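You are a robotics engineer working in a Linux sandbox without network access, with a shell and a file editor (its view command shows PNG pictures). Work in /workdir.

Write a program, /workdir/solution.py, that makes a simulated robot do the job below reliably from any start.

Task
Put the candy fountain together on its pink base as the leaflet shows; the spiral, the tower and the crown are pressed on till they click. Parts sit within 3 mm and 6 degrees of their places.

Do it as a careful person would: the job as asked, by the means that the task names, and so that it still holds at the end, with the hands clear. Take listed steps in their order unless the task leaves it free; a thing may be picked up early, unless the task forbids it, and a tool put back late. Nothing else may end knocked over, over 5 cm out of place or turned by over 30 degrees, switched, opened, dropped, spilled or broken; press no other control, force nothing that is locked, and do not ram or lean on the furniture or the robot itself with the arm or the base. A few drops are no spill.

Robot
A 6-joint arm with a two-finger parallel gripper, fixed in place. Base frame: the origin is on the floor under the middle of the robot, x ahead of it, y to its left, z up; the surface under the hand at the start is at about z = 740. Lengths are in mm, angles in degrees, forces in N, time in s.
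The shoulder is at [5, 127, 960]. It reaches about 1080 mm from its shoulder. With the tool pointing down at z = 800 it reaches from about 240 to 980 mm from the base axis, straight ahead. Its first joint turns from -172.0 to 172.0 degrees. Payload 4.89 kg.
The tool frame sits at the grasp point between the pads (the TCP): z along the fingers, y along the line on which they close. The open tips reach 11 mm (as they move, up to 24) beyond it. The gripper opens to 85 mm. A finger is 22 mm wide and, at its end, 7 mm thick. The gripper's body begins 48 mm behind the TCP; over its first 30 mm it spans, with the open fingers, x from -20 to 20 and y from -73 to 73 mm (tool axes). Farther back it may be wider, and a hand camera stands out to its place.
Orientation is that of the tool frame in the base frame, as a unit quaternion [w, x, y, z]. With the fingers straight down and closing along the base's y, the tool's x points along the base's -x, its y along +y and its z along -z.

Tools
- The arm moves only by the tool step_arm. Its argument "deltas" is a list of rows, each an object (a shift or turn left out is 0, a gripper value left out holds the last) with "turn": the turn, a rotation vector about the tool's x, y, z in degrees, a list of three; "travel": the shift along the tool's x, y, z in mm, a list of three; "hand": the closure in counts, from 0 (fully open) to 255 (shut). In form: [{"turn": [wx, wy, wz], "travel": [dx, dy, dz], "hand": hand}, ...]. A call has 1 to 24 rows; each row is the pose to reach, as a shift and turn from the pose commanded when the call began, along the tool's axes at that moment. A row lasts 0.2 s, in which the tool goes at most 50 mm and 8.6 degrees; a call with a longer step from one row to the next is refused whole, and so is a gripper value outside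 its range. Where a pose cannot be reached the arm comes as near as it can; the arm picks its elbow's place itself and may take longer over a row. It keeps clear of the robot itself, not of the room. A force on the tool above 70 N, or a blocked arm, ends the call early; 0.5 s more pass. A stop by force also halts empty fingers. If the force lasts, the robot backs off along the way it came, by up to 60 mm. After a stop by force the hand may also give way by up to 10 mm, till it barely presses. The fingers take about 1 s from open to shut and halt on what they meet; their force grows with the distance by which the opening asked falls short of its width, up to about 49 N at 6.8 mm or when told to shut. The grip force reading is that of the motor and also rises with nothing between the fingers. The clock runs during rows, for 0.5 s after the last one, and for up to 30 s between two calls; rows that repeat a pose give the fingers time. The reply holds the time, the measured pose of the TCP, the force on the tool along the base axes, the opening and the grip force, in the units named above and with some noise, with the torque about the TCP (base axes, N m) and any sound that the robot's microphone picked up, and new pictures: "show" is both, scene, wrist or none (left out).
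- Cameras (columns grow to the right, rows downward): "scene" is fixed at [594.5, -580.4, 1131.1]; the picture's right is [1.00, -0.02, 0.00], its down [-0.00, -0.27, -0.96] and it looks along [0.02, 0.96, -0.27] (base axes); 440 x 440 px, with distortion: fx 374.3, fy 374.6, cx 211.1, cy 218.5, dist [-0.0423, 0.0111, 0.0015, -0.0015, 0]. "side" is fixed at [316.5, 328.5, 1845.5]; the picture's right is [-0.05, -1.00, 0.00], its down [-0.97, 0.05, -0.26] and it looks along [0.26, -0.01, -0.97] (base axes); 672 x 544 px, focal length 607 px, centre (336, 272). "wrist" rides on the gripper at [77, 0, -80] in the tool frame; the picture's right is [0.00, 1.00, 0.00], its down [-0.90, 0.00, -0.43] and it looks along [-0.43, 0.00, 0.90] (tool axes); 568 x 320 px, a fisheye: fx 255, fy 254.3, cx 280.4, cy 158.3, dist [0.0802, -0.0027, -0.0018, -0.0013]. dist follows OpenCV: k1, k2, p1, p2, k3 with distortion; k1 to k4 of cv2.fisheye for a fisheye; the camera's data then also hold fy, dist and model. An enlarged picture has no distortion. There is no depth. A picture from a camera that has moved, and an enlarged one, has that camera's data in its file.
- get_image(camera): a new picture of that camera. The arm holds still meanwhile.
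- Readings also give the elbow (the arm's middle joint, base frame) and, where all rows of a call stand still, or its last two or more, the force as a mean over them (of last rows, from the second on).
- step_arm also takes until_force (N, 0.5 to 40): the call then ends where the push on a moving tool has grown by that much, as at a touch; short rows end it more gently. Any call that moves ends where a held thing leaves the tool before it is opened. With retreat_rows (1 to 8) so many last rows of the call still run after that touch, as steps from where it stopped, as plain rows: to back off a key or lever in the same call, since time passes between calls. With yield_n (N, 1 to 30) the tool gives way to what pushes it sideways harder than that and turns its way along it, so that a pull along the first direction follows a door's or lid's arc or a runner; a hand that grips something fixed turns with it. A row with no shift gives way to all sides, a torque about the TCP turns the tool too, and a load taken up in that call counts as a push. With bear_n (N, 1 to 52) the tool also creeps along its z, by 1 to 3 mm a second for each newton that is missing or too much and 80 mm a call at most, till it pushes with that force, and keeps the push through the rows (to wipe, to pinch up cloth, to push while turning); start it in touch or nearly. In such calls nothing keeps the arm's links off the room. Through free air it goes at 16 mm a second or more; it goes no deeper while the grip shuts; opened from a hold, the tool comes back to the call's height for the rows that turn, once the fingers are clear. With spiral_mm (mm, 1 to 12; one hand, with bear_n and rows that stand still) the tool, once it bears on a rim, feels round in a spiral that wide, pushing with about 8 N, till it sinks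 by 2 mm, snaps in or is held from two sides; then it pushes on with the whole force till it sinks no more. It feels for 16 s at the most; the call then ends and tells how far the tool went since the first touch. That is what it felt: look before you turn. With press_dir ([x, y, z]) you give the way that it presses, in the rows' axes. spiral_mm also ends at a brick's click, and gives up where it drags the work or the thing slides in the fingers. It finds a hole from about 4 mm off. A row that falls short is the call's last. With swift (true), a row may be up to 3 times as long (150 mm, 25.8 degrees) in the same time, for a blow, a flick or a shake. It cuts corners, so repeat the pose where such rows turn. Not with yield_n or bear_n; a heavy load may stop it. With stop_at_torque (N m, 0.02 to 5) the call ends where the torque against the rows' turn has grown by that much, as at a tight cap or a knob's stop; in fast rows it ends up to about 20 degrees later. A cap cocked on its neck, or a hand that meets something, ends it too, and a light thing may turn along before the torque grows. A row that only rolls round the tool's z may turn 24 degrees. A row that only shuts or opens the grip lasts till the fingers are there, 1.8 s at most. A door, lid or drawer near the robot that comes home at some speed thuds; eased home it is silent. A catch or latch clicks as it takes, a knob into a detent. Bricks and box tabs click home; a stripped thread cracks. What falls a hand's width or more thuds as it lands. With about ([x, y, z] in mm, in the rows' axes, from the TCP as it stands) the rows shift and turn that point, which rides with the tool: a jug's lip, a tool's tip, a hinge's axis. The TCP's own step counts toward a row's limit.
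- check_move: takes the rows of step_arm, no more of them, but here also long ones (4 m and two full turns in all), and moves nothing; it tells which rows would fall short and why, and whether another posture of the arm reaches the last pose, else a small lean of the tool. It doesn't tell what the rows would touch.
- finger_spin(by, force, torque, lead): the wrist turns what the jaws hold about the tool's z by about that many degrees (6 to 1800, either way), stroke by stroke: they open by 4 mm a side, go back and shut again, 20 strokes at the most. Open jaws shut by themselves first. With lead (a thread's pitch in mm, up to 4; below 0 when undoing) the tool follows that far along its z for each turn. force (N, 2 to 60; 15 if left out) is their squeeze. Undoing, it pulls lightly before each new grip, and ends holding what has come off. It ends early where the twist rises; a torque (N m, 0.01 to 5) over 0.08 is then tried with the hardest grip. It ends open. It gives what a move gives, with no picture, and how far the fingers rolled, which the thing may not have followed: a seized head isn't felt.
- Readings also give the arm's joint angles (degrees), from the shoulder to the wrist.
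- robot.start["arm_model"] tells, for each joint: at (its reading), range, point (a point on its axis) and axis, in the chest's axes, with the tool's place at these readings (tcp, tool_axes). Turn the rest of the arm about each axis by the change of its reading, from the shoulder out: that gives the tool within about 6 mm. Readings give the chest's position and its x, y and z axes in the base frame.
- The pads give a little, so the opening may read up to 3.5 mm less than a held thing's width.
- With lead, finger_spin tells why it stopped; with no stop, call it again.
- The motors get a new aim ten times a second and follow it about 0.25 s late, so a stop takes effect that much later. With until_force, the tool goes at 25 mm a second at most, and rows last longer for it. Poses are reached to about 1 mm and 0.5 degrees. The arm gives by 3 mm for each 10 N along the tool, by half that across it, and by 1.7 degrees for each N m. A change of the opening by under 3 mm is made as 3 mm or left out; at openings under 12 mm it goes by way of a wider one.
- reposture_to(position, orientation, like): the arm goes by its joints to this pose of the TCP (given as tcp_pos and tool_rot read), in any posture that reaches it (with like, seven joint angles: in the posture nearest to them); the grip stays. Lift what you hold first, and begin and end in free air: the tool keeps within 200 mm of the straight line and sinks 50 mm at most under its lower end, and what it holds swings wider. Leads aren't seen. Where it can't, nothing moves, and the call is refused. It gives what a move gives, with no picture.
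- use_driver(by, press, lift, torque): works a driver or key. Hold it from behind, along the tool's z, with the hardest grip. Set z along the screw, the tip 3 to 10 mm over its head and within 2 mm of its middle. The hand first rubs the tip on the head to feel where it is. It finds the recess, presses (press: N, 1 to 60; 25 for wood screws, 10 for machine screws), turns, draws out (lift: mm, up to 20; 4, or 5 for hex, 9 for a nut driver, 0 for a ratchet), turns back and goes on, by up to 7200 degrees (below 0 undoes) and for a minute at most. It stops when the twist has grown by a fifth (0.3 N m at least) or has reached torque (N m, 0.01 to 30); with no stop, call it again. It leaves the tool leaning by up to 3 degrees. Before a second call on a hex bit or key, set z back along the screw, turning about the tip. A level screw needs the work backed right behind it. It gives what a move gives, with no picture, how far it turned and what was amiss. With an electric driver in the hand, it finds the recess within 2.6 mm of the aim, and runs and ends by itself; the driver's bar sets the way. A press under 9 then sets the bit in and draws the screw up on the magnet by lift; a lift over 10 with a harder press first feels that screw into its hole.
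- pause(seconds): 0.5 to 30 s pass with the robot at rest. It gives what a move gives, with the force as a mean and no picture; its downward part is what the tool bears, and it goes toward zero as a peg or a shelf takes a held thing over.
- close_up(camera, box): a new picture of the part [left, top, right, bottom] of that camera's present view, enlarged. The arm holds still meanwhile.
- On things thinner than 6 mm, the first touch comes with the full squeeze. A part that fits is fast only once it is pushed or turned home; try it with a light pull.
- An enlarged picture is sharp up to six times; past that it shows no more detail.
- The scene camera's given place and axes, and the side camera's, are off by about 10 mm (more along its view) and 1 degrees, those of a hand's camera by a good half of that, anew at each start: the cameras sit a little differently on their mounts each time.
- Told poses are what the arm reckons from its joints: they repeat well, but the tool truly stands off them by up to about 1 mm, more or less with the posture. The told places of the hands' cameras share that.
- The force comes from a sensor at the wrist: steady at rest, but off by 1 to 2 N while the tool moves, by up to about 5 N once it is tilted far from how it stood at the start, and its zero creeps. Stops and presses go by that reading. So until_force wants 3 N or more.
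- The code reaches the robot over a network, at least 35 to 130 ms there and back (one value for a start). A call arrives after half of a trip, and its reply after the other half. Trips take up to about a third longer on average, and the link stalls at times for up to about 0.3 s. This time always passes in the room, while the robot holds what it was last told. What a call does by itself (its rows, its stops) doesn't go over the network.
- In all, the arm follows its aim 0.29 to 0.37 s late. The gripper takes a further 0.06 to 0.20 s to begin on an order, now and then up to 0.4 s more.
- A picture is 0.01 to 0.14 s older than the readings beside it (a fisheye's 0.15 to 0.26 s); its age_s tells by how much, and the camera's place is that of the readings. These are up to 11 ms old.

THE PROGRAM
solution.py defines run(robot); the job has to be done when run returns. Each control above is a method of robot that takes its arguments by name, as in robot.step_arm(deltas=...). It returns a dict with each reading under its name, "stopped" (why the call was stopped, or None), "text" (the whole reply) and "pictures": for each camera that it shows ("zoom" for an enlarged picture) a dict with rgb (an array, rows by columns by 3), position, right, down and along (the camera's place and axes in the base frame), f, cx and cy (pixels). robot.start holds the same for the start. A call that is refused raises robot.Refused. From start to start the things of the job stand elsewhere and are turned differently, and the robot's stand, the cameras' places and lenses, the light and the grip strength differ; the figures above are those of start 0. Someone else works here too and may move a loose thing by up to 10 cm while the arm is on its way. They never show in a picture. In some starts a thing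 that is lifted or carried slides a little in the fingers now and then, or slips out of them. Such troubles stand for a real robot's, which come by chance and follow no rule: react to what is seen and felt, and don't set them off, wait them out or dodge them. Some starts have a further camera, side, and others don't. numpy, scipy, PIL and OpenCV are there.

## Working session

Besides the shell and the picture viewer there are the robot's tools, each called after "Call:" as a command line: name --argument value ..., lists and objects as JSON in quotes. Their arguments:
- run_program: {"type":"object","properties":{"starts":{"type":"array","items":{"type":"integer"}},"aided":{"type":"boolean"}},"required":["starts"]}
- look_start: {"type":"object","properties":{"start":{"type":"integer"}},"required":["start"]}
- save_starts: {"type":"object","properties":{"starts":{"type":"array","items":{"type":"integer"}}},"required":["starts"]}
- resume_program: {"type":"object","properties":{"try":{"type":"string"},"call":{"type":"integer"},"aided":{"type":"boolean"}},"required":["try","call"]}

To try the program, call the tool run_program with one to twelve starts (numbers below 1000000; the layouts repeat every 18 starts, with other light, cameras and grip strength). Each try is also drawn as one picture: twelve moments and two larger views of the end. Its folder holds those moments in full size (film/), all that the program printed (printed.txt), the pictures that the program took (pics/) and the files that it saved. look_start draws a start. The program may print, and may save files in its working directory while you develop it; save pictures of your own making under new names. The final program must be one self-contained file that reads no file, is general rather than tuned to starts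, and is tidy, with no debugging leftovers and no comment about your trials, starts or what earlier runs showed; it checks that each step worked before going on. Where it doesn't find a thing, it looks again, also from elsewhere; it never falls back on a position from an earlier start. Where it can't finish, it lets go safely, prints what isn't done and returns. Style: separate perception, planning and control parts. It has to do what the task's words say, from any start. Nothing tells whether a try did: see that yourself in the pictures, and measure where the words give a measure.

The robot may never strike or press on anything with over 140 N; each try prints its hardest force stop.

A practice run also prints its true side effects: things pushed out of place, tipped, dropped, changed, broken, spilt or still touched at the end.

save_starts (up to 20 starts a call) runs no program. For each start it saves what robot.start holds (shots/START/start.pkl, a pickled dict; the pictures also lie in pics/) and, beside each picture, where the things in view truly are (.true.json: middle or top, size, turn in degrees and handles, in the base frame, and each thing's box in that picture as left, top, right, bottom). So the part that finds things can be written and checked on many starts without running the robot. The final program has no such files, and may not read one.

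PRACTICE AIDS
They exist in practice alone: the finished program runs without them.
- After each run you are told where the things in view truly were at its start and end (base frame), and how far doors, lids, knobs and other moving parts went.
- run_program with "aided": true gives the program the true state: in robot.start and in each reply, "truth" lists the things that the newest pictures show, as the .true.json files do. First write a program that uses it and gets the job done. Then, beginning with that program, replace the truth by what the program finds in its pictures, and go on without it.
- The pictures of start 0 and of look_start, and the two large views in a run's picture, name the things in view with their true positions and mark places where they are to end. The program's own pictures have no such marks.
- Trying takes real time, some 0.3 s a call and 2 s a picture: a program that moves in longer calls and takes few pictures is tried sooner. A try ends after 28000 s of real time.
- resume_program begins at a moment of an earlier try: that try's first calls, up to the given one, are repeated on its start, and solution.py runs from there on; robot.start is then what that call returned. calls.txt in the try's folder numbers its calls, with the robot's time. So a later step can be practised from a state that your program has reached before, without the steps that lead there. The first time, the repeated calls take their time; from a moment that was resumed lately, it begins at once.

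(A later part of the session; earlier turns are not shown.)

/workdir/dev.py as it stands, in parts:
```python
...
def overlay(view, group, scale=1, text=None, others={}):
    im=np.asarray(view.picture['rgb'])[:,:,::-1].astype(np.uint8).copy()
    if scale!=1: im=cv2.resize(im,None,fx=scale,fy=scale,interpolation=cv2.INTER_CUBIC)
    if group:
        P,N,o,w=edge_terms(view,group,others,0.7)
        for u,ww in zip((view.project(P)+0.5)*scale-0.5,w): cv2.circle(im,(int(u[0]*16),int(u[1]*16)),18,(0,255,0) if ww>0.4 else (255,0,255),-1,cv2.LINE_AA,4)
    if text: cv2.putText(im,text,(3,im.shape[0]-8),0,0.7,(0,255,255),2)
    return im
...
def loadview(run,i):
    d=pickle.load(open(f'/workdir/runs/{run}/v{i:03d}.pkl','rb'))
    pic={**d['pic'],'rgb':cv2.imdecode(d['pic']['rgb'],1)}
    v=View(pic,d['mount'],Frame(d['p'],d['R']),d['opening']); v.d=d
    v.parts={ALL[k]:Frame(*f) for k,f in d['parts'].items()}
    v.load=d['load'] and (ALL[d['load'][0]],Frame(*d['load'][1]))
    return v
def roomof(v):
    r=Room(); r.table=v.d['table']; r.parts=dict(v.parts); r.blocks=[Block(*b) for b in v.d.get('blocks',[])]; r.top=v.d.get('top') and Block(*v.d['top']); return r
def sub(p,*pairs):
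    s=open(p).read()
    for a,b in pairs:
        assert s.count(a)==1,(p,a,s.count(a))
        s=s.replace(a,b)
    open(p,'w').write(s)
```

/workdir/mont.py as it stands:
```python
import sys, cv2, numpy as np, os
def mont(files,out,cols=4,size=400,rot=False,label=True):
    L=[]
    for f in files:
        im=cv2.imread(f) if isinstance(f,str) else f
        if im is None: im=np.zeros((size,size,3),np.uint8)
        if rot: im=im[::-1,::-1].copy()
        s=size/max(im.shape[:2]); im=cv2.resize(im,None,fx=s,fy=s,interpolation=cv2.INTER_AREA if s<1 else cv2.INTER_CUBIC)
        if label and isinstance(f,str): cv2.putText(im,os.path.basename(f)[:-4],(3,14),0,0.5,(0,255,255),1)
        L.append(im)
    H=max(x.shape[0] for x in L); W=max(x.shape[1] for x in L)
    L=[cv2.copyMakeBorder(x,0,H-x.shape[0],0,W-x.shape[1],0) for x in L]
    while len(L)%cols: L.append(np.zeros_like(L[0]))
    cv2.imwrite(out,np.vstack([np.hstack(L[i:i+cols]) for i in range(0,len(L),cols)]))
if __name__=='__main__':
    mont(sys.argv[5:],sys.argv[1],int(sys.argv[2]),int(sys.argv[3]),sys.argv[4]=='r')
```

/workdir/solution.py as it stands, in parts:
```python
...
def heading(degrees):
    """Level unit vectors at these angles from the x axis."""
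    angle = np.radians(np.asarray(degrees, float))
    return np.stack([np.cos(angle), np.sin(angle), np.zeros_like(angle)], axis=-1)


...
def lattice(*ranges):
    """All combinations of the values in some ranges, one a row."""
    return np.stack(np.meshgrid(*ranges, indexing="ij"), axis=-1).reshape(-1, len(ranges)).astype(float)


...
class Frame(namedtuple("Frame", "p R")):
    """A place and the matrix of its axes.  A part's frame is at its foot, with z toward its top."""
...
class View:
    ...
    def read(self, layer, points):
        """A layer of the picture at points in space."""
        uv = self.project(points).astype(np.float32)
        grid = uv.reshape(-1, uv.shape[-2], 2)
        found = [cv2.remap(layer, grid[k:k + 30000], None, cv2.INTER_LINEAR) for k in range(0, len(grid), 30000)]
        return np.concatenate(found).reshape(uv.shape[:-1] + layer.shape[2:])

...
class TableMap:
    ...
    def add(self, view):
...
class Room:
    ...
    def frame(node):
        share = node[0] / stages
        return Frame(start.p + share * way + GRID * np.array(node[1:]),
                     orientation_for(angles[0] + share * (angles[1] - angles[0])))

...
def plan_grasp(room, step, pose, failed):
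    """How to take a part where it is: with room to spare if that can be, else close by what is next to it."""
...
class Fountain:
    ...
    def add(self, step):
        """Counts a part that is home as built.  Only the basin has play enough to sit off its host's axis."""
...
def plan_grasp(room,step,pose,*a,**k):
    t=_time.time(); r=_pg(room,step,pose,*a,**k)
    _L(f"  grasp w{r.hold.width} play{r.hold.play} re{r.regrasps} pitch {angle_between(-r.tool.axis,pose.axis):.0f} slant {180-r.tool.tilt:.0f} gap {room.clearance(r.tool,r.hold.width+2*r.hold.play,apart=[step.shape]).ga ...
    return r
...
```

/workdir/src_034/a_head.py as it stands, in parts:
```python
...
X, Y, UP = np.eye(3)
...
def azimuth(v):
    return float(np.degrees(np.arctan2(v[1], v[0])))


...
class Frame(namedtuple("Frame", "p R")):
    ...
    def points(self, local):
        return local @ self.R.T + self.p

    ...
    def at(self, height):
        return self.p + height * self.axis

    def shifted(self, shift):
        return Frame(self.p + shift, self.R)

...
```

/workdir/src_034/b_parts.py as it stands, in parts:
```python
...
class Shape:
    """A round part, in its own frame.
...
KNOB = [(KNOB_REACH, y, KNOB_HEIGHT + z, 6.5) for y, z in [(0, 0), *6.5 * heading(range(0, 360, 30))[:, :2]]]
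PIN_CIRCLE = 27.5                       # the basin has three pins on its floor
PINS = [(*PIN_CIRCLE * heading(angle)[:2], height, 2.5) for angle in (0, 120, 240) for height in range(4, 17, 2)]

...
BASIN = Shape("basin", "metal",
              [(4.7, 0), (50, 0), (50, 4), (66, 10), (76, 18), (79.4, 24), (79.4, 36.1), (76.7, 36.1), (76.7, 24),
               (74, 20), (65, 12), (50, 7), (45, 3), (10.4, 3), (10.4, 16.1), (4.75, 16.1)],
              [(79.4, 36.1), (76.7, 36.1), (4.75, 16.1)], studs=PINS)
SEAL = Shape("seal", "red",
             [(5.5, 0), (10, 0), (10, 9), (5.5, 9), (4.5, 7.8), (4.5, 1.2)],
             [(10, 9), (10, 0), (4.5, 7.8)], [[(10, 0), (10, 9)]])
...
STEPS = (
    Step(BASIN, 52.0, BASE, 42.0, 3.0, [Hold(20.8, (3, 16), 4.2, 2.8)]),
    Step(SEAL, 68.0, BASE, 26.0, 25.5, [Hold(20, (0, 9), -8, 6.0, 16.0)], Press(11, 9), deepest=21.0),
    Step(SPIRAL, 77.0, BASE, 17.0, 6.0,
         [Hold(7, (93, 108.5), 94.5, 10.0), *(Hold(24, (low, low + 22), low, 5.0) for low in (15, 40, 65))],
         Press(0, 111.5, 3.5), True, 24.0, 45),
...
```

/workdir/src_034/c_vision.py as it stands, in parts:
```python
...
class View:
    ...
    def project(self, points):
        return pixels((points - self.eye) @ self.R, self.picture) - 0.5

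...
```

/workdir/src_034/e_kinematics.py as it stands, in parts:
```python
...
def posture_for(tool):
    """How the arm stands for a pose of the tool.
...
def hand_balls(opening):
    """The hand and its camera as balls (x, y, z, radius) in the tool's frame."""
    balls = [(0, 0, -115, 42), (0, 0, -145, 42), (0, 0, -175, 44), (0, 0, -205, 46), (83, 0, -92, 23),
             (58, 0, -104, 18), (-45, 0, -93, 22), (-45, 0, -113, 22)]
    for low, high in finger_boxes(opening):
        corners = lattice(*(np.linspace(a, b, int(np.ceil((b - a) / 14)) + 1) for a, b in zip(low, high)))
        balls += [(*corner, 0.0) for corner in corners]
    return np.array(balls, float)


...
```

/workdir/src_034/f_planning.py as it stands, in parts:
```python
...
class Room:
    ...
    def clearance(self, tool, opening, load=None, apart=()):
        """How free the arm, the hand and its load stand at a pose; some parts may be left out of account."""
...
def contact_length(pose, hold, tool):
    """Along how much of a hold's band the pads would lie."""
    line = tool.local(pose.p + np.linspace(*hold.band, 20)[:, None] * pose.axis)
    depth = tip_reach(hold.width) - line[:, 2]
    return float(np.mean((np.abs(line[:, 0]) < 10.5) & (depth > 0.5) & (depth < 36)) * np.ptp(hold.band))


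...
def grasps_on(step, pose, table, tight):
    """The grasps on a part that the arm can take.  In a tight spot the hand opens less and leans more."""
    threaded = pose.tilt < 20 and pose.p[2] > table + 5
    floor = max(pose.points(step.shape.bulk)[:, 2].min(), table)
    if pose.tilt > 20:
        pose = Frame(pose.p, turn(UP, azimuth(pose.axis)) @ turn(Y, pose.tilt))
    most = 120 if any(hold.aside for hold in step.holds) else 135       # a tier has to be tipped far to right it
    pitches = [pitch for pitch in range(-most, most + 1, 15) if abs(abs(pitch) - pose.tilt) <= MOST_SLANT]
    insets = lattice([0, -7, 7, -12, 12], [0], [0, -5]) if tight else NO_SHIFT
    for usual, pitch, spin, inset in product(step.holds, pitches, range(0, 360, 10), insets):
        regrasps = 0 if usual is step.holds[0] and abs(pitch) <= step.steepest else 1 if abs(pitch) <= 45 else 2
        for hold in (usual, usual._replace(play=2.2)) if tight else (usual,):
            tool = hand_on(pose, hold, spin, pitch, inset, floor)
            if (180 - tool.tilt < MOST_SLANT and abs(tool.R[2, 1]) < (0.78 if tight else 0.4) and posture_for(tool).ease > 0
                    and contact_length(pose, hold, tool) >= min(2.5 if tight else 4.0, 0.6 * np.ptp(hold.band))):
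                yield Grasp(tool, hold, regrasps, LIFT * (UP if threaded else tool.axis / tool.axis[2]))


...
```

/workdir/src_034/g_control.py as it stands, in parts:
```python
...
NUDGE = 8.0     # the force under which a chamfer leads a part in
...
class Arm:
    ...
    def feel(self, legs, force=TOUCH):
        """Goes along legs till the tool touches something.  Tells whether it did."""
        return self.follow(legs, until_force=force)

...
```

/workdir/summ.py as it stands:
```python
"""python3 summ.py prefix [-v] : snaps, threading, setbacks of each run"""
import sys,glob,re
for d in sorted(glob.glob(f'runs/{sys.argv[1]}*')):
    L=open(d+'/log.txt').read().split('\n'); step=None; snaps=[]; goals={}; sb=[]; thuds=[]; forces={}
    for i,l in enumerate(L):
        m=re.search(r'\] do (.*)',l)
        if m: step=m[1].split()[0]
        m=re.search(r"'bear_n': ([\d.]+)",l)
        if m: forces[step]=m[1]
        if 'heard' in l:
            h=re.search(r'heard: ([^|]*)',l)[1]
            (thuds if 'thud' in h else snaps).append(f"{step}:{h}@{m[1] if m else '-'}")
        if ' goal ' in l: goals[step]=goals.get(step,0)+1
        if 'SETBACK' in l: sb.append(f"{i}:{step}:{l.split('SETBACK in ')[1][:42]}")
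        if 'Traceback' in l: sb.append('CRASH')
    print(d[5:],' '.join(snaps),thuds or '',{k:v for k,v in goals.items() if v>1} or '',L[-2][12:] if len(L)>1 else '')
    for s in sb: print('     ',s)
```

Call:
run_program --starts '[326,328,329,330,332,337,338,341]' --aided true

```text
start 326: the program ran to its end; ended at 1092 s after 578 calls; force stops 0; side effects: none; picture: runs/034_start326/film.png
truly, at the start (base frame, mm): fountain base middle [560.0, 558.0, 787.0], turned -134.0 degrees; fountain basin middle [414.0, 706.0, 758.0], turned -44.0 degrees; spindle seal middle [327.0, 580.0, 744.0], turned -34.0 degrees; large tier middle [892.0, 363.0, 756.0], turned 148.0 degrees; medium tier middle [482.0, 398.0, 754.0], turned 147.0 degrees; small tier middle [658.0, 239.0, 753.0], turned -136.0 degrees; spiral guide middle [752.0, 441.0, 748.0], turned -23.0 degrees; spiral feeder middle [245.0, 740.0, 808.0], turned -38.0 degrees; fountain tower middle [419.0, 902.0, 765.0], turned 144.0 degrees; fountain crown middle [580.0, 319.0, 756.0], turned -93.0 degrees; drying peg middle [245.0, 740.0, 753.0], turned -38.0 degrees
truly, at the end (base frame, mm): fountain base middle [560.0, 558.0, 787.0], turned -134.0 degrees; fountain basin middle [563.0, 555.0, 810.0], turned -164.0 degrees; spindle seal middle [563.0, 556.0, 813.0], turned -51.0 degrees; large tier middle [563.0, 556.0, 841.0], turned 176.0 degrees; medium tier middle [564.0, 556.0, 869.0], turned 164.0 degrees; small tier middle [564.0, 556.0, 894.0], turned -101.0 degrees; spiral guide middle [563.0, 555.0, 924.0], turned -154.0 degrees; spiral feeder middle [563.0, 555.0, 873.0], turned -97.0 degrees; fountain tower middle [563.0, 555.0, 859.0], turned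 -108.0 degrees; fountain crown middle [563.0, 555.0, 930.0], turned 89.0 degrees; leaflet middle [702.0, 720.0, 873.0], turned -46.0 degrees
Basin: it slipped out of the fingers.
Seal: it slipped out of the fingers.
Spiral: it slipped out of the fingers.
Tower: it slipped out of the fingers.
Large tier: it slipped out of the fingers.
Medium tier: it slipped out of the fingers.
Small tier: it slipped out of the fingers.
Guide: it slipped out of the fingers.
Guide: it is no longer where it was.
Crown: it slipped out of the fingers.
The fountain is put together.

start 328: the program ran to its end; ended at 1245 s after 669 calls; force stops 0; side effects: none; picture: runs/034_start328/film.png
truly, at the start (base frame, mm): fountain base middle [442.0, 394.0, 787.0], turned -165.0 degrees; fountain basin middle [385.0, 605.0, 758.0], turned -45.0 degrees; spindle seal middle [555.0, 676.0, 744.0], turned -149.0 degrees; large tier middle [757.0, 380.0, 756.0], turned -66.0 degrees; medium tier middle [560.0, 267.0, 754.0], turned -140.0 degrees; small tier middle [853.0, 280.0, 753.0], turned 137.0 degrees; spiral guide middle [640.0, 192.0, 748.0], turned -106.0 degrees; spiral feeder middle [222.0, 643.0, 808.0], turned -67.0 degrees; fountain tower middle [278.0, 788.0, 765.0], turned -107.0 degrees; fountain crown middle [621.0, 526.0, 756.0], turned -28.0 degrees
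truly, at the end (base frame, mm): fountain base middle [442.0, 394.0, 787.0], turned -165.0 degrees; fountain basin middle [443.0, 390.0, 810.0], turned -74.0 degrees; spindle seal middle [443.0, 391.0, 813.0], turned 110.0 degrees; large tier middle [443.0, 389.0, 841.0], turned -47.0 degrees; medium tier middle [444.0, 391.0, 869.0], turned -105.0 degrees; small tier middle [443.0, 390.0, 894.0], turned 159.0 degrees; spiral guide middle [443.0, 391.0, 924.0], turned -60.0 degrees; spiral feeder middle [443.0, 390.0, 873.0], turned -119.0 degrees; fountain tower middle [443.0, 390.0, 859.0], turned -25.0 degrees; fountain crown middle [443.0, 390.0, 930.0], turned 176.0 degrees
Basin: it slipped out of the fingers.
Basin: it slipped out of the fingers.
Seal: it slipped out of the fingers.
Spiral: it slipped out of the fingers.
Tower: it slipped out of the fingers.
Tower: it slipped out of the fingers.
Tower: it slipped out of the fingers.
Large tier: it slipped out of the fingers.
Medium tier: it slipped out of the fingers.
Small tier: it slipped out of the fingers.
Guide: it slipped out of the fingers.
Guide: it slipped out of the fingers.
Crown: it slipped out of the fingers.
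The fountain is put together.

start 329: the program ran to its end; ended at 1276 s after 667 calls; force stops 0; side effects: none; picture: runs/034_start329/film.png
truly, at the start (base frame, mm): fountain base middle [585.0, 429.0, 787.0], turned -64.0 degrees; fountain basin middle [458.0, 797.0, 758.0], turned -135.0 degrees; spindle seal middle [403.0, 474.0, 744.0], turned -52.0 degrees; large tier middle [748.0, 343.0, 756.0], turned 145.0 degrees; medium tier middle [654.0, 223.0, 754.0], turned -117.0 degrees; small tier middle [688.0, 593.0, 753.0], turned 50.0 degrees; spiral guide middle [890.0, 257.0, 748.0], turned 124.0 degrees; spiral feeder middle [364.0, 650.0, 808.0], turned -22.0 degrees; fountain tower middle [462.0, 598.0, 765.0], turned 44.0 degrees; fountain crown middle [970.0, 414.0, 756.0], turned 59.0 degrees
truly, at the end (base frame, mm): fountain base middle [585.0, 429.0, 787.0], turned -64.0 degrees; fountain basin middle [589.0, 431.0, 810.0], turned -126.0 degrees; spindle seal middle [590.0, 431.0, 813.0], turned -98.0 degrees; large tier middle [589.0, 431.0, 841.0], turned 165.0 degrees; medium tier middle [589.0, 431.0, 869.0], turned -81.0 degrees; small tier middle [589.0, 431.0, 894.0], turned 66.0 degrees; spiral guide middle [589.0, 431.0, 924.0], turned 155.0 degrees; spiral feeder middle [589.0, 431.0, 873.0], turned -57.0 degrees; fountain tower middle [589.0, 431.0, 859.0], turned -167.0 degrees; fountain crown middle [589.0, 431.0, 930.0], turned 177.0 degrees; drying peg middle [359.0, 652.0, 753.0], turned -20.0 degrees
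Basin: it is no longer where it was.
Seal: it slipped out of the fingers.
Seal: the fingers met something on their way to it.
Spiral: it slipped out of the fingers.
Tower: it slipped out of the fingers.
Tower: it slipped out of the fingers.
Large tier: it slipped out of the fingers.
Medium tier: it slipped out of the fingers.
Small tier: it slipped out of the fingers.
Small tier: it slipped out of the fingers.
Guide: it slipped out of the fingers.
Crown: it slipped out of the fingers.
The fountain is put together.

start 330: the program ran to its end; ended at 1341 s after 661 calls; force stops 0; side effects: none; picture: runs/034_start330/film.png
truly, at the start (base frame, mm): fountain base middle [700.0, 407.0, 787.0], turned -135.0 degrees; fountain basin middle [466.0, 454.0, 758.0], turned -165.0 degrees; spindle seal middle [747.0, 502.0, 744.0], turned 8.0 degrees; large tier middle [877.0, 303.0, 756.0], turned -110.0 degrees; medium tier middle [706.0, 180.0, 754.0], turned -31.0 degrees; small tier middle [806.0, 18.0, 753.0], turned 158.0 degrees; spiral guide middle [953.0, 183.0, 748.0], turned 167.0 degrees; spiral feeder middle [390.0, 655.0, 808.0], turned -6.0 degrees; fountain tower middle [641.0, 561.0, 765.0], turned -111.0 degrees; fountain crown middle [576.0, 269.0, 756.0], turned 34.0 degrees
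truly, at the end (base frame, mm): fountain base middle [700.0, 407.0, 787.0], turned -135.0 degrees; fountain basin middle [704.0, 404.0, 810.0], turned -179.0 degrees; spindle seal middle [703.0, 405.0, 813.0], turned -125.0 degrees; large tier middle [704.0, 403.0, 841.0], turned -90.0 degrees; medium tier middle [704.0, 404.0, 869.0], turned -12.0 degrees; small tier middle [704.0, 404.0, 894.0], turned -170.0 degrees; spiral guide middle [703.0, 404.0, 924.0], turned 176.0 degrees; spiral feeder middle [703.0, 405.0, 873.0], turned -47.0 degrees; fountain tower middle [704.0, 404.0, 859.0], turned 124.0 degrees; fountain crown middle [704.0, 404.0, 930.0], turned 37.0 degrees; leaflet middle [846.0, 623.0, 873.0], turned -44.0 degrees
Basin: it slipped out of the fingers.
Seal: it slipped out of the fingers.
Seal: the fingers met something on their way to it.
Seal: the fingers met something on their way to it.
Spiral: it slipped out of the fingers.
Tower: it slipped out of the fingers.
Tower: it slipped out of the fingers.
Large tier: it slipped out of the fingers.
Large tier: it slipped out of the fingers.
Medium tier: it slipped out of the fingers.
Small tier: it slipped out of the fingers.
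Guide: it slipped out of the fingers.
Crown: it slipped out of the fingers.
The fountain is put together.

start 332: the program ran to its end; ended at 985 s after 546 calls; force stops 0; side effects: none; picture: runs/034_start332/film.png
truly, at the start (base frame, mm): fountain base middle [591.0, 537.0, 787.0], turned -137.0 degrees; fountain basin middle [458.0, 674.0, 758.0], turned -61.0 degrees; spindle seal middle [646.0, 681.0, 744.0], turned -146.0 degrees; large tier middle [754.0, 476.0, 756.0], turned -42.0 degrees; medium tier middle [668.0, 358.0, 754.0], turned 70.0 degrees; small tier middle [790.0, 235.0, 753.0], turned -147.0 degrees; spiral guide middle [536.0, 328.0, 748.0], turned -121.0 degrees; spiral feeder middle [302.0, 611.0, 808.0], turned -32.0 degrees; fountain tower middle [469.0, 909.0, 765.0], turned 53.0 degrees; fountain crown middle [895.0, 270.0, 756.0], turned 107.0 degrees; drying peg middle [302.0, 611.0, 753.0], turned -32.0 degrees
truly, at the end (base frame, mm): fountain base middle [591.0, 537.0, 787.0], turned -137.0 degrees; fountain basin middle [594.0, 535.0, 810.0], turned -63.0 degrees; spindle seal middle [594.0, 534.0, 813.0], turned -37.0 degrees; large tier middle [594.0, 535.0, 841.0], turned -29.0 degrees; medium tier middle [595.0, 535.0, 869.0], turned 72.0 degrees; small tier middle [595.0, 535.0, 894.0], turned -115.0 degrees; spiral guide middle [595.0, 534.0, 924.0], turned -94.0 degrees; spiral feeder middle [594.0, 534.0, 873.0], turned 55.0 degrees; fountain tower middle [594.0, 535.0, 859.0], turned 17.0 degrees; fountain crown middle [594.0, 535.0, 930.0], turned 155.0 degrees; leaflet middle [763.0, 783.0, 873.0], turned -41.0 degrees; drying peg middle [302.0, 611.0, 753.0], turned -32.0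 degrees
Basin: it slipped out of the fingers.
Seal: it slipped out of the fingers.
Spiral: it slipped out of the fingers.
Tower: it slipped out of the fingers.
Tower: something is in its way on the table.
Large tier: it slipped out of the fingers.
Medium tier: it slipped out of the fingers.
Medium tier: it slipped out of the fingers.
Small tier: it slipped out of the fingers.
Guide: it slipped out of the fingers.
Crown: it slipped out of the fingers.
The fountain is put together.

start 337: the program ran to its end; ended at 919 s after 494 calls; force stops 0; side effects: none; picture: runs/034_start337/film.png
truly, at the start (base frame, mm): fountain base middle [397.0, -468.0, 787.0], turned 135.0 degrees; fountain basin middle [577.0, -356.0, 758.0], turned -146.0 degrees; spindle seal middle [470.0, -538.0, 744.0], turned 24.0 degrees; large tier middle [346.0, -630.0, 756.0], turned -132.0 degrees; medium tier middle [195.0, -512.0, 754.0], turned -9.0 degrees; small tier middle [166.0, -724.0, 753.0], turned -69.0 degrees; spiral guide middle [302.0, -340.0, 748.0], turned 68.0 degrees; spiral feeder middle [463.0, -223.0, 808.0], turned -161.0 degrees; fountain tower middle [872.0, -370.0, 765.0], turned -149.0 degrees; fountain crown middle [274.0, -761.0, 756.0], turned -63.0 degrees; drying peg middle [463.0, -223.0, 753.0], turned -161.0 degrees
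truly, at the end (base frame, mm): fountain base middle [397.0, -468.0, 787.0], turned 135.0 degrees; fountain basin middle [395.0, -471.0, 810.0], turned -168.0 degrees; spindle seal middle [394.0, -472.0, 813.0], turned 12.0 degrees; large tier middle [395.0, -472.0, 841.0], turned -103.0 degrees; medium tier middle [394.0, -471.0, 869.0], turned 5.0 degrees; small tier middle [395.0, -472.0, 894.0], turned -43.0 degrees; spiral guide middle [395.0, -471.0, 924.0], turned -5.0 degrees; spiral feeder middle [394.0, -471.0, 873.0], turned 170.0 degrees; fountain tower middle [395.0, -471.0, 859.0], turned 72.0 degrees; fountain crown middle [395.0, -471.0, 930.0], turned 149.0 degrees; drying peg middle [463.0, -223.0, 753.0], turned -161.0 degrees; leaflet middle [647.0, -656.0, 873.0], turned -138.0 degrees
Basin: it slipped out of the fingers.
Seal: it slipped out of the fingers.
Spiral: it slipped out of the fingers.
Tower: it slipped out of the fingers.
Large tier: it slipped out of the fingers.
Medium tier: it slipped out of the fingers.
Small tier: it slipped out of the fingers.
Guide: it slipped out of the fingers.
Crown: it slipped out of the fingers.
The fountain is put together.

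start 338: the program ran to its end; ended at 835 s after 487 calls; force stops 0; side effects: none; picture: runs/034_start338/film.png
truly, at the start (base frame, mm): fountain base middle [790.0, -169.0, 787.0], turned 0.0 degrees; fountain basin middle [1072.0, 217.0, 758.0], turned 169.0 degrees; spindle seal middle [778.0, 0.0, 744.0], turned -173.0 degrees; large tier middle [954.0, -206.0, 756.0], turned -114.0 degrees; medium tier middle [743.0, -419.0, 754.0], turned -21.0 degrees; small tier middle [864.0, -382.0, 753.0], turned -94.0 degrees; spiral guide middle [682.0, -210.0, 748.0], turned -39.0 degrees; spiral feeder middle [831.0, 272.0, 808.0], turned -83.0 degrees; fountain tower middle [867.0, -1.0, 765.0], turned 110.0 degrees; fountain crown middle [964.0, -435.0, 756.0], turned 144.0 degrees; drying peg middle [831.0, 272.0, 753.0], turned -83.0 degrees
truly, at the end (base frame, mm): fountain base middle [791.0, -169.0, 787.0], turned 0.0 degrees; fountain basin middle [791.0, -165.0, 810.0], turned 131.0 degrees; spindle seal middle [791.0, -165.0, 813.0], turned -168.0 degrees; large tier middle [791.0, -164.0, 841.0], turned 176.0 degrees; medium tier middle [791.0, -164.0, 869.0], turned 7.0 degrees; small tier middle [791.0, -164.0, 894.0], turned 178.0 degrees; spiral guide middle [791.0, -165.0, 924.0], turned -45.0 degrees; spiral feeder middle [791.0, -165.0, 873.0], turned -111.0 degrees; fountain tower middle [791.0, -165.0, 859.0], turned 117.0 degrees; fountain crown middle [791.0, -165.0, 930.0], turned -104.0 degrees
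Basin: it slipped out of the fingers.
Seal: it slipped out of the fingers.
Spiral: it slipped out of the fingers.
Tower: it slipped out of the fingers.
Large tier: it slipped out of the fingers.
Medium tier: it slipped out of the fingers.
Small tier: it slipped out of the fingers.
Guide: it slipped out of the fingers.
Crown: it slipped out of the fingers.
The fountain is put together.

start 341: the program ran to its end; ended at 1339 s after 655 calls; force stops 0; side effects: none; picture: runs/034_start341/film.png
truly, at the start (base frame, mm): fountain base middle [630.0, 530.0, 787.0], turned -41.0 degrees; fountain basin middle [522.0, 663.0, 758.0], turned -47.0 degrees; spindle seal middle [733.0, 582.0, 744.0], turned 59.0 degrees; large tier middle [820.0, 447.0, 756.0], turned -24.0 degrees; medium tier middle [668.0, 318.0, 754.0], turned -50.0 degrees; small tier middle [924.0, 341.0, 753.0], turned 7.0 degrees; spiral guide middle [510.0, 431.0, 748.0], turned -10.0 degrees; spiral feeder middle [401.0, 767.0, 808.0], turned -33.0 degrees; fountain tower middle [487.0, 858.0, 765.0], turned -162.0 degrees; fountain crown middle [742.0, 213.0, 756.0], turned 89.0 degrees
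truly, at the end (base frame, mm): fountain base middle [630.0, 530.0, 787.0], turned -41.0 degrees; fountain basin middle [633.0, 533.0, 810.0], turned -53.0 degrees; spindle seal middle [633.0, 533.0, 813.0], turned 173.0 degrees; large tier middle [632.0, 533.0, 841.0], turned 6.0 degrees; medium tier middle [633.0, 533.0, 869.0], turned -160.0 degrees; small tier middle [633.0, 533.0, 894.0], turned 21.0 degrees; spiral guide middle [633.0, 533.0, 924.0], turned 110.0 degrees; spiral feeder middle [632.0, 533.0, 873.0], turned 119.0 degrees; fountain tower middle [633.0, 533.0, 859.0], turned 132.0 degrees; fountain crown middle [633.0, 533.0, 930.0], turned 159.0 degrees; leaflet middle [895.0, 721.0, 873.0], turned -38.0 degrees
Basin: it slipped out of the fingers.
Seal: it slipped out of the fingers.
Seal: the fingers met something on their way to it.
Spiral: it slipped out of the fingers.
Tower: it slipped out of the fingers.
Large tier: it slipped out of the fingers.
Medium tier: it slipped out of the fingers.
Small tier: it slipped out of the fingers.
Guide: it slipped out of the fingers.
Crown: it slipped out of the fingers.
The fountain is put together.
```

```bash
cd /workdir; cp -r src src_034; python3 summ.py 034 | grep -v "slipped" | cut -c1-200 | sed 's/\[[^]]*thud[^]]*\]//'; for r in 329 330 341; do grep -B7 "met something" runs/034_start$r/log.txt | grep -E "fit_|fallen|grasp|TOUCH" | cut -c1-170; echo; done; grep -B6 "in its way" runs/034_start332/log.txt | cut -c1-190
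```

```text
034_start326 spiral:snap@24.0 tower:snap@36 crown:snap@36  {'seal': 2}  real time 1274 cpu 106 views 169
      354:guide:take it is no longer where it was
034_start328 spiral:snap@36 tower:snap@26.0 crown:snap@36  {'crown': 3}  real time 1422 cpu 84 views 186
034_start329 spiral:snap@36 tower:snap@36 crown:snap@16  {'seal': 3}  real time 1461 cpu 146 views 205
      35:basin:take it is no longer where it was
      133:seal:take the fingers met something on their wa
034_start330 spiral:snap@24.0 tower:snap@36 crown:snap@36    real time 1549 cpu 194 views 205
      111:seal:take the fingers met something on their wa
      132:seal:take the fingers met something on their wa
034_start332 spiral:snap@24.0 tower:snap@36 crown:snap@26    real time 1141 cpu 82 views 159
      185:tower:set_down something is in its way on the ta
034_start337 spiral:snap@24.0 tower:snap@26.0 crown:snap@26    real time 1053 cpu 70 views 140
034_start338 spiral:snap@36 tower:snap@26.0 crown:snap@26    real time 1011 cpu 59 views 140
034_start341 spiral:snap@24.0 tower:snap@36 crown:snap@16    real time 1531 cpu 164 views 200
      102:seal:take the fingers met something on their wa
[207   375s]   v82 fallen seal m=0.87 n=146 [563.4 425.2 804.4] tilt 178.9 err [ 1.4 -0.7 -0.1] tt 180 11s
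[207   375s]   grasp w20 play6.0 re0 pitch 0 slant 1 gap 2.0 [570.3 425.1 821.5] 14.5s
[211   409s]    arm {'until_force': 4.0} [570.3 425.  832.8] F [ 0.  -0.2  0.3] o 32.0 stopped in row 12: TOUCH

[188   384s]   v79 fallen seal m=0.76 n=150 [714.4 439.6 804.2] tilt 177.0 err [-0.4 -0.2 -0.3] tt 177 11s
[188   384s]   grasp w20 play2.2 re0 pitch 0 slant 3 gap 1.7 [711.6 432.6 821.5] 12.7s
[191   414s]    arm {'until_force': 4.0} [710.9 431.6 833.2] F [0.1 0.7 0.2] o 24.4 stopped in row 14: TOUCH
[227   489s]   v95 fallen seal m=0.81 n=150 [714.3 439.8 803.8] tilt 177.3 err [-0.5 -0.1 -0.7] tt 178 10s
[227   489s]   grasp w20 play2.2 re0 pitch 0 slant 3 gap 2.0 [711.8 432.7 821. ] 13.9s
[232   527s]    arm {'until_force': 4.0} [711.3 432.4 833.3] F [-0.2  0.2  0.9] o 24.4 stopped in row 14: TOUCH

[159   286s]   v67 fallen seal m=0.93 n=142 [651.8 541.7 804. ] tilt 179.8 err [ 0.8 -0.3 -0.5] tt 180 10s
[159   286s]   grasp w20 play2.2 re0 pitch 0 slant 0 gap 1.6 [658.6 542.9 820.9] 8.8s
[163   318s]    arm {'until_force': 4.0} [658.4 544.2 827.9] F [-0.1  0.8  1.9] o 24.8 stopped in row 16: TOUCH

[246   426s]   v84 fit_resting tower m=0.73 n=186 [496.7 803.1 764.6] tilt 89.9  err [ 0.7  1.  -0.4] tt 90
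[248   433s]    arm 255 [508.  825.3 773.3] F [-0.5  0.2 -0.7] o 49.6 
[249   434s]    arm 255 [508.  825.3 773.3] F [-0.2  0.2 -0.9] o 49.6 
[250   436s] set_down tower
[253   444s]   v85 fit_held tower m=0.87 n=84 [435.1 700.1 789.3] tilt 90.4 slid [1.2 0.4 0.4] 0.5deg err [ 0.2  0.3 -0.2] tt 90
[254   447s]    arm {'until_force': 4.0} [408.3 700.3 782.2] F [ 0.3 -1.2  0.3] o 49.2 stopped in row 8: TOUCH
[255   448s] !! SETBACK in set_down something is in its way on the table
```

```bash
cd /workdir && cat > t29.py <<'E'
from dev import *
ims=[]
for run,i in (('034_start329',83),('034_start330',80),('034_start341',68)):
    v=loadview(run,i); r=roomof(v); b=r.parts[BASIN]; im=overlay(v,{},scale=3)
    for u in (v.project(b.points(BASIN.studs[:,:3]))+.5)*3-.5: cv2.circle(im,(int(u[0]),int(u[1])),2,(0,255,0),-1)
    c=((v.project(b.at(10)[None])[0]+.5)*3).astype(int); ims.append(cv2.resize(np.pad(im,((300,300),(300,300),(0,0)))[c[1]+50:c[1]+550,c[0]+50:c[0]+550],(400,400)))
    print(azimuth(b.R[:,0])%120, v.d['truth']['fountain basin']['yaw']%120)
ims.append(cv2.resize(overlay(loadview('034_start332',85),{}),(400,400)))
cv2.imwrite('view/a.png',np.hstack(ims))
v=loadview('034_start332',85); r=roomof(v); print(v.tool.p,180-v.tool.tilt,posture_for(v.tool).angles,r.clearance(v.tool,49),r.clearance(v.tool.shifted(-16*UP),49))
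E
python3 t29.py; sed -n '/set_down tower/,+12p' runs/034_start332/log.txt | head -14 | cut -c1-180
```

```text
25.999612831964185 115.0
93.9999143937295 65.0
94.0001040435881 69.0
[409.3 699.3 798. ] 29.656372702625248 [  47.03   21.34   68.9  -137.23] Clearance(ease=np.float64(32.77022978747567), gap=np.float64(62.291652604549284), low=np.float64(33.92875058374307)) Clearance(ease=np.float64(32.77022978747567), gap=np.float64(46.88000503127918), low=np.float64(17.928750583743067))
[250   436s] set_down tower
[253   444s]   v85 fit_held tower m=0.87 n=84 [435.1 700.1 789.3] tilt 90.4 slid [1.2 0.4 0.4] 0.5deg err [ 0.2  0.3 -0.2] tt 90
[254   447s]    arm {'until_force': 4.0} [408.3 700.3 782.2] F [ 0.3 -1.2  0.3] o 49.2 stopped in row 8: TOUCH
[255   448s] !! SETBACK in set_down something is in its way on the table
[255   448s] recover tower
[255   448s] set_down tower
[257   461s]   ~truth moved fountain tower [423.0, 569.0, 778.0] -> [429.0, 552.0, 780.0] 94
[258   461s]   v86 fit_held tower m=0.84 n=115 [418.9 489.6 783.1] tilt 93.6 slid [ 5.5 -0.8 13.1] 3.3deg err [ 1.1  0.4 -1. ] tt 94
[259   464s]   ~truth moved fountain tower [429.0, 552.0, 780.0] -> [429.0, 549.0, 765.0] 90
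[259   464s]    arm {'until_force': 4.0} [422.4 509.7 781.2] F [-0.9  1.3 -0.4] o 49.2 stopped in row 12: TOUCH
[264   473s]   v87 group m=0.68 n=344 shift [-0.1  0.2  0.6]
[264   473s] locate tower
[266   476s]   v88 fit_resting tower m=0.86 n=230 [419.2 486.5 763.8] tilt 89.7  err [ 1.4  0.5 -0.8] tt 90
[273   491s] set_down tower
```

View /workdir/view/a.png

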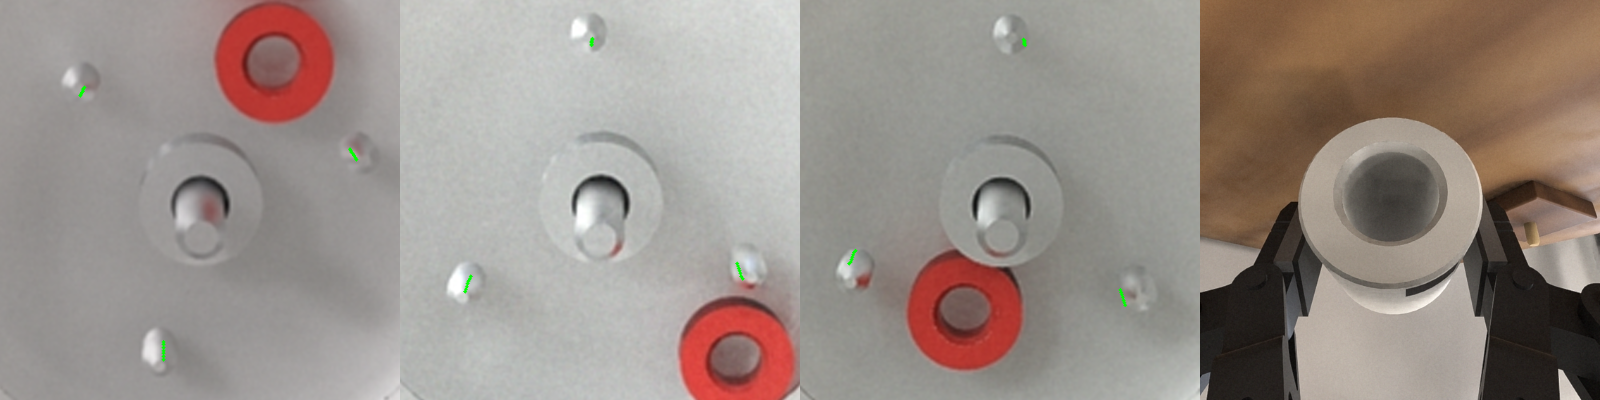

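```bash
cd /workdir && cat > /tmp/e.py <<'E'
from ed import sub
sub('src/b_parts.py',
('PIN_CIRCLE = 27.5   ','PIN_CIRCLE = 28.0   '),
('height, 2.5) for angle in (0, 120, 240) for height in range(4, 17, 2)]','height, 3.0) for angle in (0, 120, 240) for height in range(4, 15, 2)]'))
sub('src/e_kinematics.py',
('''    """The hand and its camera as balls (x, y, z, radius) in the tool's frame."""
''','''    """The hand and its camera as balls (x, y, z, radius) in the tool's frame.  They lie closest on the fingertips."""
'''),
('''        corners = lattice(*(np.linspace(a, b, int(np.ceil((b - a) / 14)) + 1) for a, b in zip(low, high)))
        balls += [(*corner, 0.0) for corner in corners]
''','''        for start, spacing in [(low, 14.0)] + [((*low[:2], high[2]), 4.0)] * int(high[2] > 0):
            corners = lattice(*(np.linspace(a, b, int(np.ceil((b - a) / spacing)) + 1) for a, b in zip(start, high)))
            balls += [(*corner, 0.0) for corner in corners]
'''))
E
PYTHONPATH=. python3 /tmp/e.py && cat > t30.py <<'E'
from dev import *
print(len(hand_balls(30)))
for run,i in (('034_start329',85),('034_start330',82),('034_start341',70)):
    v=loadview(run,i); r=roomof(v); t=time.time()
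    try:
        g=plan_grasp(r,STEPS[1],r.parts[SEAL],[]); print(g.hold.play,g.regrasps,round(180-g.tool.tilt),g.tool.p,azimuth(g.tool.R[:,1]),r.clearance(g.tool,g.hold.width+2*g.hold.play,apart=[SEAL]).gap,round(time.time()-t))
    except Setback as e: print(e)
# coverage of the basin floor
b=r.parts[BASIN]; out=[]
for rad,az in ((21,60),(21,30),(25,45),(30,60),(30,28),(38,0),(38,20),(38,60),(45,0)):
    pose=Frame(b.points(rad*heading(az)+(3.5 if rad<40 else 5)*UP),np.eye(3)); r.parts[SEAL]=pose
    try: g=plan_grasp(r,STEPS[1],pose,[]); out.append(f"{rad},{az}:{g.hold.play:.0f}/{180-g.tool.tilt:.0f}/{r.clearance(g.tool,g.hold.width+2*g.hold.play,apart=[SEAL]).gap:.1f}")
    except Setback: out.append(f"{rad},{az}:--")
print(*out)
E
python3 t30.py; python3 build.py; awk 'length>120 {print FILENAME": "FNR": "length}' src/*.py; python3 -m pyflakes solution.py 2>&1 | head
```

```text
500
6.0 1 14 [563.11 425.   823.15] 120.00392112098324 2.2902286264534553 9
6.0 0 3 [711.59 432.62 821.57] 160.05660281302792 0.8585504387061441 8
2.2 0 0 [657.09 546.19 820.83] 129.9994071696482 0.7865086407359261 7
21,60:2/0/1.3 21,30:6/0/0.7 25,45:2/0/0.1 30,60:6/15/2.6 30,28:6/0/1.3 38,0:6/15/2.6 38,20:6/15/2.6 38,60:6/15/2.6 45,0:6/15/3.7
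2024 lines
src/b_parts.py: 172: 123
src/d_finding.py: 40: 129
src/f_planning.py: 194: 124
src/g_control.py: 179: 121
src/h_job.py: 335: 121
src/h_job.py: 374: 121
python3.13: No module named pyflakes
```

```bash
cd /workdir && for x in "b_parts 172" "d_finding 40" "f_planning 194" "g_control 179" "h_job 335" "h_job 374"; do set -- $x; sed -n "$(($2-1)),$(($2+2))p" src/$1.py; echo --; done; python3 - <<'E'
import ast,collections,re
s=open('solution.py').read(); t=ast.parse(s)
names=set()
for n in ast.walk(t):
    if isinstance(n,(ast.FunctionDef,ast.ClassDef)): names.add(n.name)
    if isinstance(n,ast.Name) and isinstance(n.ctx,ast.Store): names.add(n.id)
    if isinstance(n,ast.arg): names.add(n.arg)
    if isinstance(n,ast.Attribute) and isinstance(n.ctx,ast.Store): names.add(n.attr)
    if isinstance(n,ast.alias): names.add(n.asname or n.name)
print([n for n in names if len(re.findall(r'\b'+re.escape(n)+r'\b',s))<2])
E
```

```text
    sleeve = [(neck, height), (bore, height), (bore + 0.15, height - 11.15)]
    section = [*dome, *sleeve, (bore + 2, height - 14), (neck, height - 14), (neck, height - 12), *dome[-3::-1] - [1.5, 0]]
    return Shape(name, "metal", section, [dome[0], dome[-1], *sleeve])

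--
        level = np.median(brightness[wood]) if wood.mean() > 0.1 else self.level
        masks = {"wood": wood, "any": ~wood, "red": (redness > 0.5) & (greyness < 0), "pale": ~wood & (brightness > 0.7 * level),
                 "metal": ~wood & (brightness > 0.5 * level), "black": (greyness > 0.3) & (brightness < level)}
        return {colour: mask.astype(np.float32) for colour, mask in masks.items()}
--
            tool = hand_on(pose, hold, spin, pitch, inset, floor)
            if (180 - tool.tilt < MOST_SLANT and abs(tool.R[2, 1]) < (0.78 if tight else 0.4) and posture_for(tool).ease > 0
                    and contact_length(pose, hold, tool) >= min(2.5 if tight else 4.0, 0.6 * np.ptp(hold.band))):
                yield Grasp(tool, hold, regrasps, LIFT * (UP if threaded else tool.axis / tool.axis[2]))
--
        goal = Frame(planned.p, swing(self.held.axis, planned.axis) @ self.held.R) @ self.load.grip.inverse
        goal = goal.shifted(max(-self.room.clearance(goal, arm.opening).low, 0.0) * UP)     # the fingers may touch first
        arm.feel([(goal.shifted(10.0 * UP), 4.0), (goal.shifted(-doubt / 2 * UP), 1.5)])
        if arm.tool.p[2] > goal.p[2] + doubt:
--
                      (step.deepest, 2.5)]
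            arm.feel([(goal.shifted(height * UP), stride) for height, stride in stages if height <= stages[0][0]], NUDGE)
            if search and arm.tool.p[2] - goal.p[2] > step.let_go:
                arm.bear_down(NUDGE, spiral_mm=search)
--
        tool, clicks = Frame(tool.p, arm.tool.R), arm.clicks
        arm.feel([(tool.shifted((rise - 5.0) * UP), 4.0), (tool.shifted(6.0 * UP), 4.0), (tool.shifted(-4.0 * UP), 1.5)])
        if arm.tool.p[2] > tool.p[2] + 4.0:
            raise Setback("the fingertips met something on their way to it")
--
['__matmul__']
```

```bash
cd /workdir && cat > /tmp/e.py <<'E'
from ed import sub
sub('src/b_parts.py',
('''    section = [*dome, *sleeve, (bore + 2, height - 14), (neck, height - 14), (neck, height - 12), *dome[-3::-1] - [1.5, 0]]
    return Shape(name, "metal", section, [dome[0], dome[-1], *sleeve])
''','''    underside = [(bore + 2, height - 14), (neck, height - 14), (neck, height - 12), *dome[-3::-1] - [1.5, 0]]
    return Shape(name, "metal", [*dome, *sleeve, *underside], [dome[0], dome[-1], *sleeve])
'''))
sub('src/d_finding.py',
('''"red": (redness > 0.5) & (greyness < 0), "pale": ~wood & (brightness > 0.7 * level),
                 "metal": ~wood & (brightness > 0.5 * level), "black": (greyness > 0.3) & (brightness < level)}
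''','''"red": (redness > 0.5) & (greyness < 0),
                 "pale": ~wood & (brightness > 0.7 * level), "metal": ~wood & (brightness > 0.5 * level),
                 "black": (greyness > 0.3) & (brightness < level)}
'''))
sub('src/f_planning.py',
('''    for usual, pitch, spin, inset in product(''','''    most_roll, least_contact = (0.78, 2.5) if tight else (0.4, 4.0)
    for usual, pitch, spin, inset in product('''),
('''abs(tool.R[2, 1]) < (0.78 if tight else 0.4) and posture_for(tool).ease > 0
                    and contact_length(pose, hold, tool) >= min(2.5 if tight else 4.0, 0.6''','''abs(tool.R[2, 1]) < most_roll and posture_for(tool).ease > 0
                    and contact_length(pose, hold, tool) >= min(least_contact, 0.6'''))
sub('src/g_control.py',
('''        goal = goal.shifted(max(-self.room.clearance(goal, arm.opening).low, 0.0) * UP)     # the fingers may touch first
''','''        goal = goal.shifted(max(-self.room.clearance(goal, arm.opening).low, 0.0) * UP)    # the fingers may touch first
'''))
sub('src/h_job.py',
('''            arm.feel([(goal.shifted(height * UP), stride) for height, stride in stages if height <= stages[0][0]], NUDGE)
''','''            legs = [(goal.shifted(height * UP), stride) for height, stride in stages if height <= stages[0][0]]
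            arm.feel(legs, NUDGE)
'''),
('''        arm.feel([(tool.shifted((rise - 5.0) * UP), 4.0), (tool.shifted(6.0 * UP), 4.0), (tool.shifted(-4.0 * UP), 1.5)])
''','''        arm.feel([(tool.shifted(height * UP), stride) for height, stride in ((rise - 5, 4.0), (6, 4.0), (-4, 1.5))])
'''))
E
PYTHONPATH=. python3 /tmp/e.py && python3 build.py && awk 'length>120 {print FILENAME": "FNR": "length}' src/*.py; python3 -c "import solution" && cp solution.py final_035.py
```

```text
2027 lines
```

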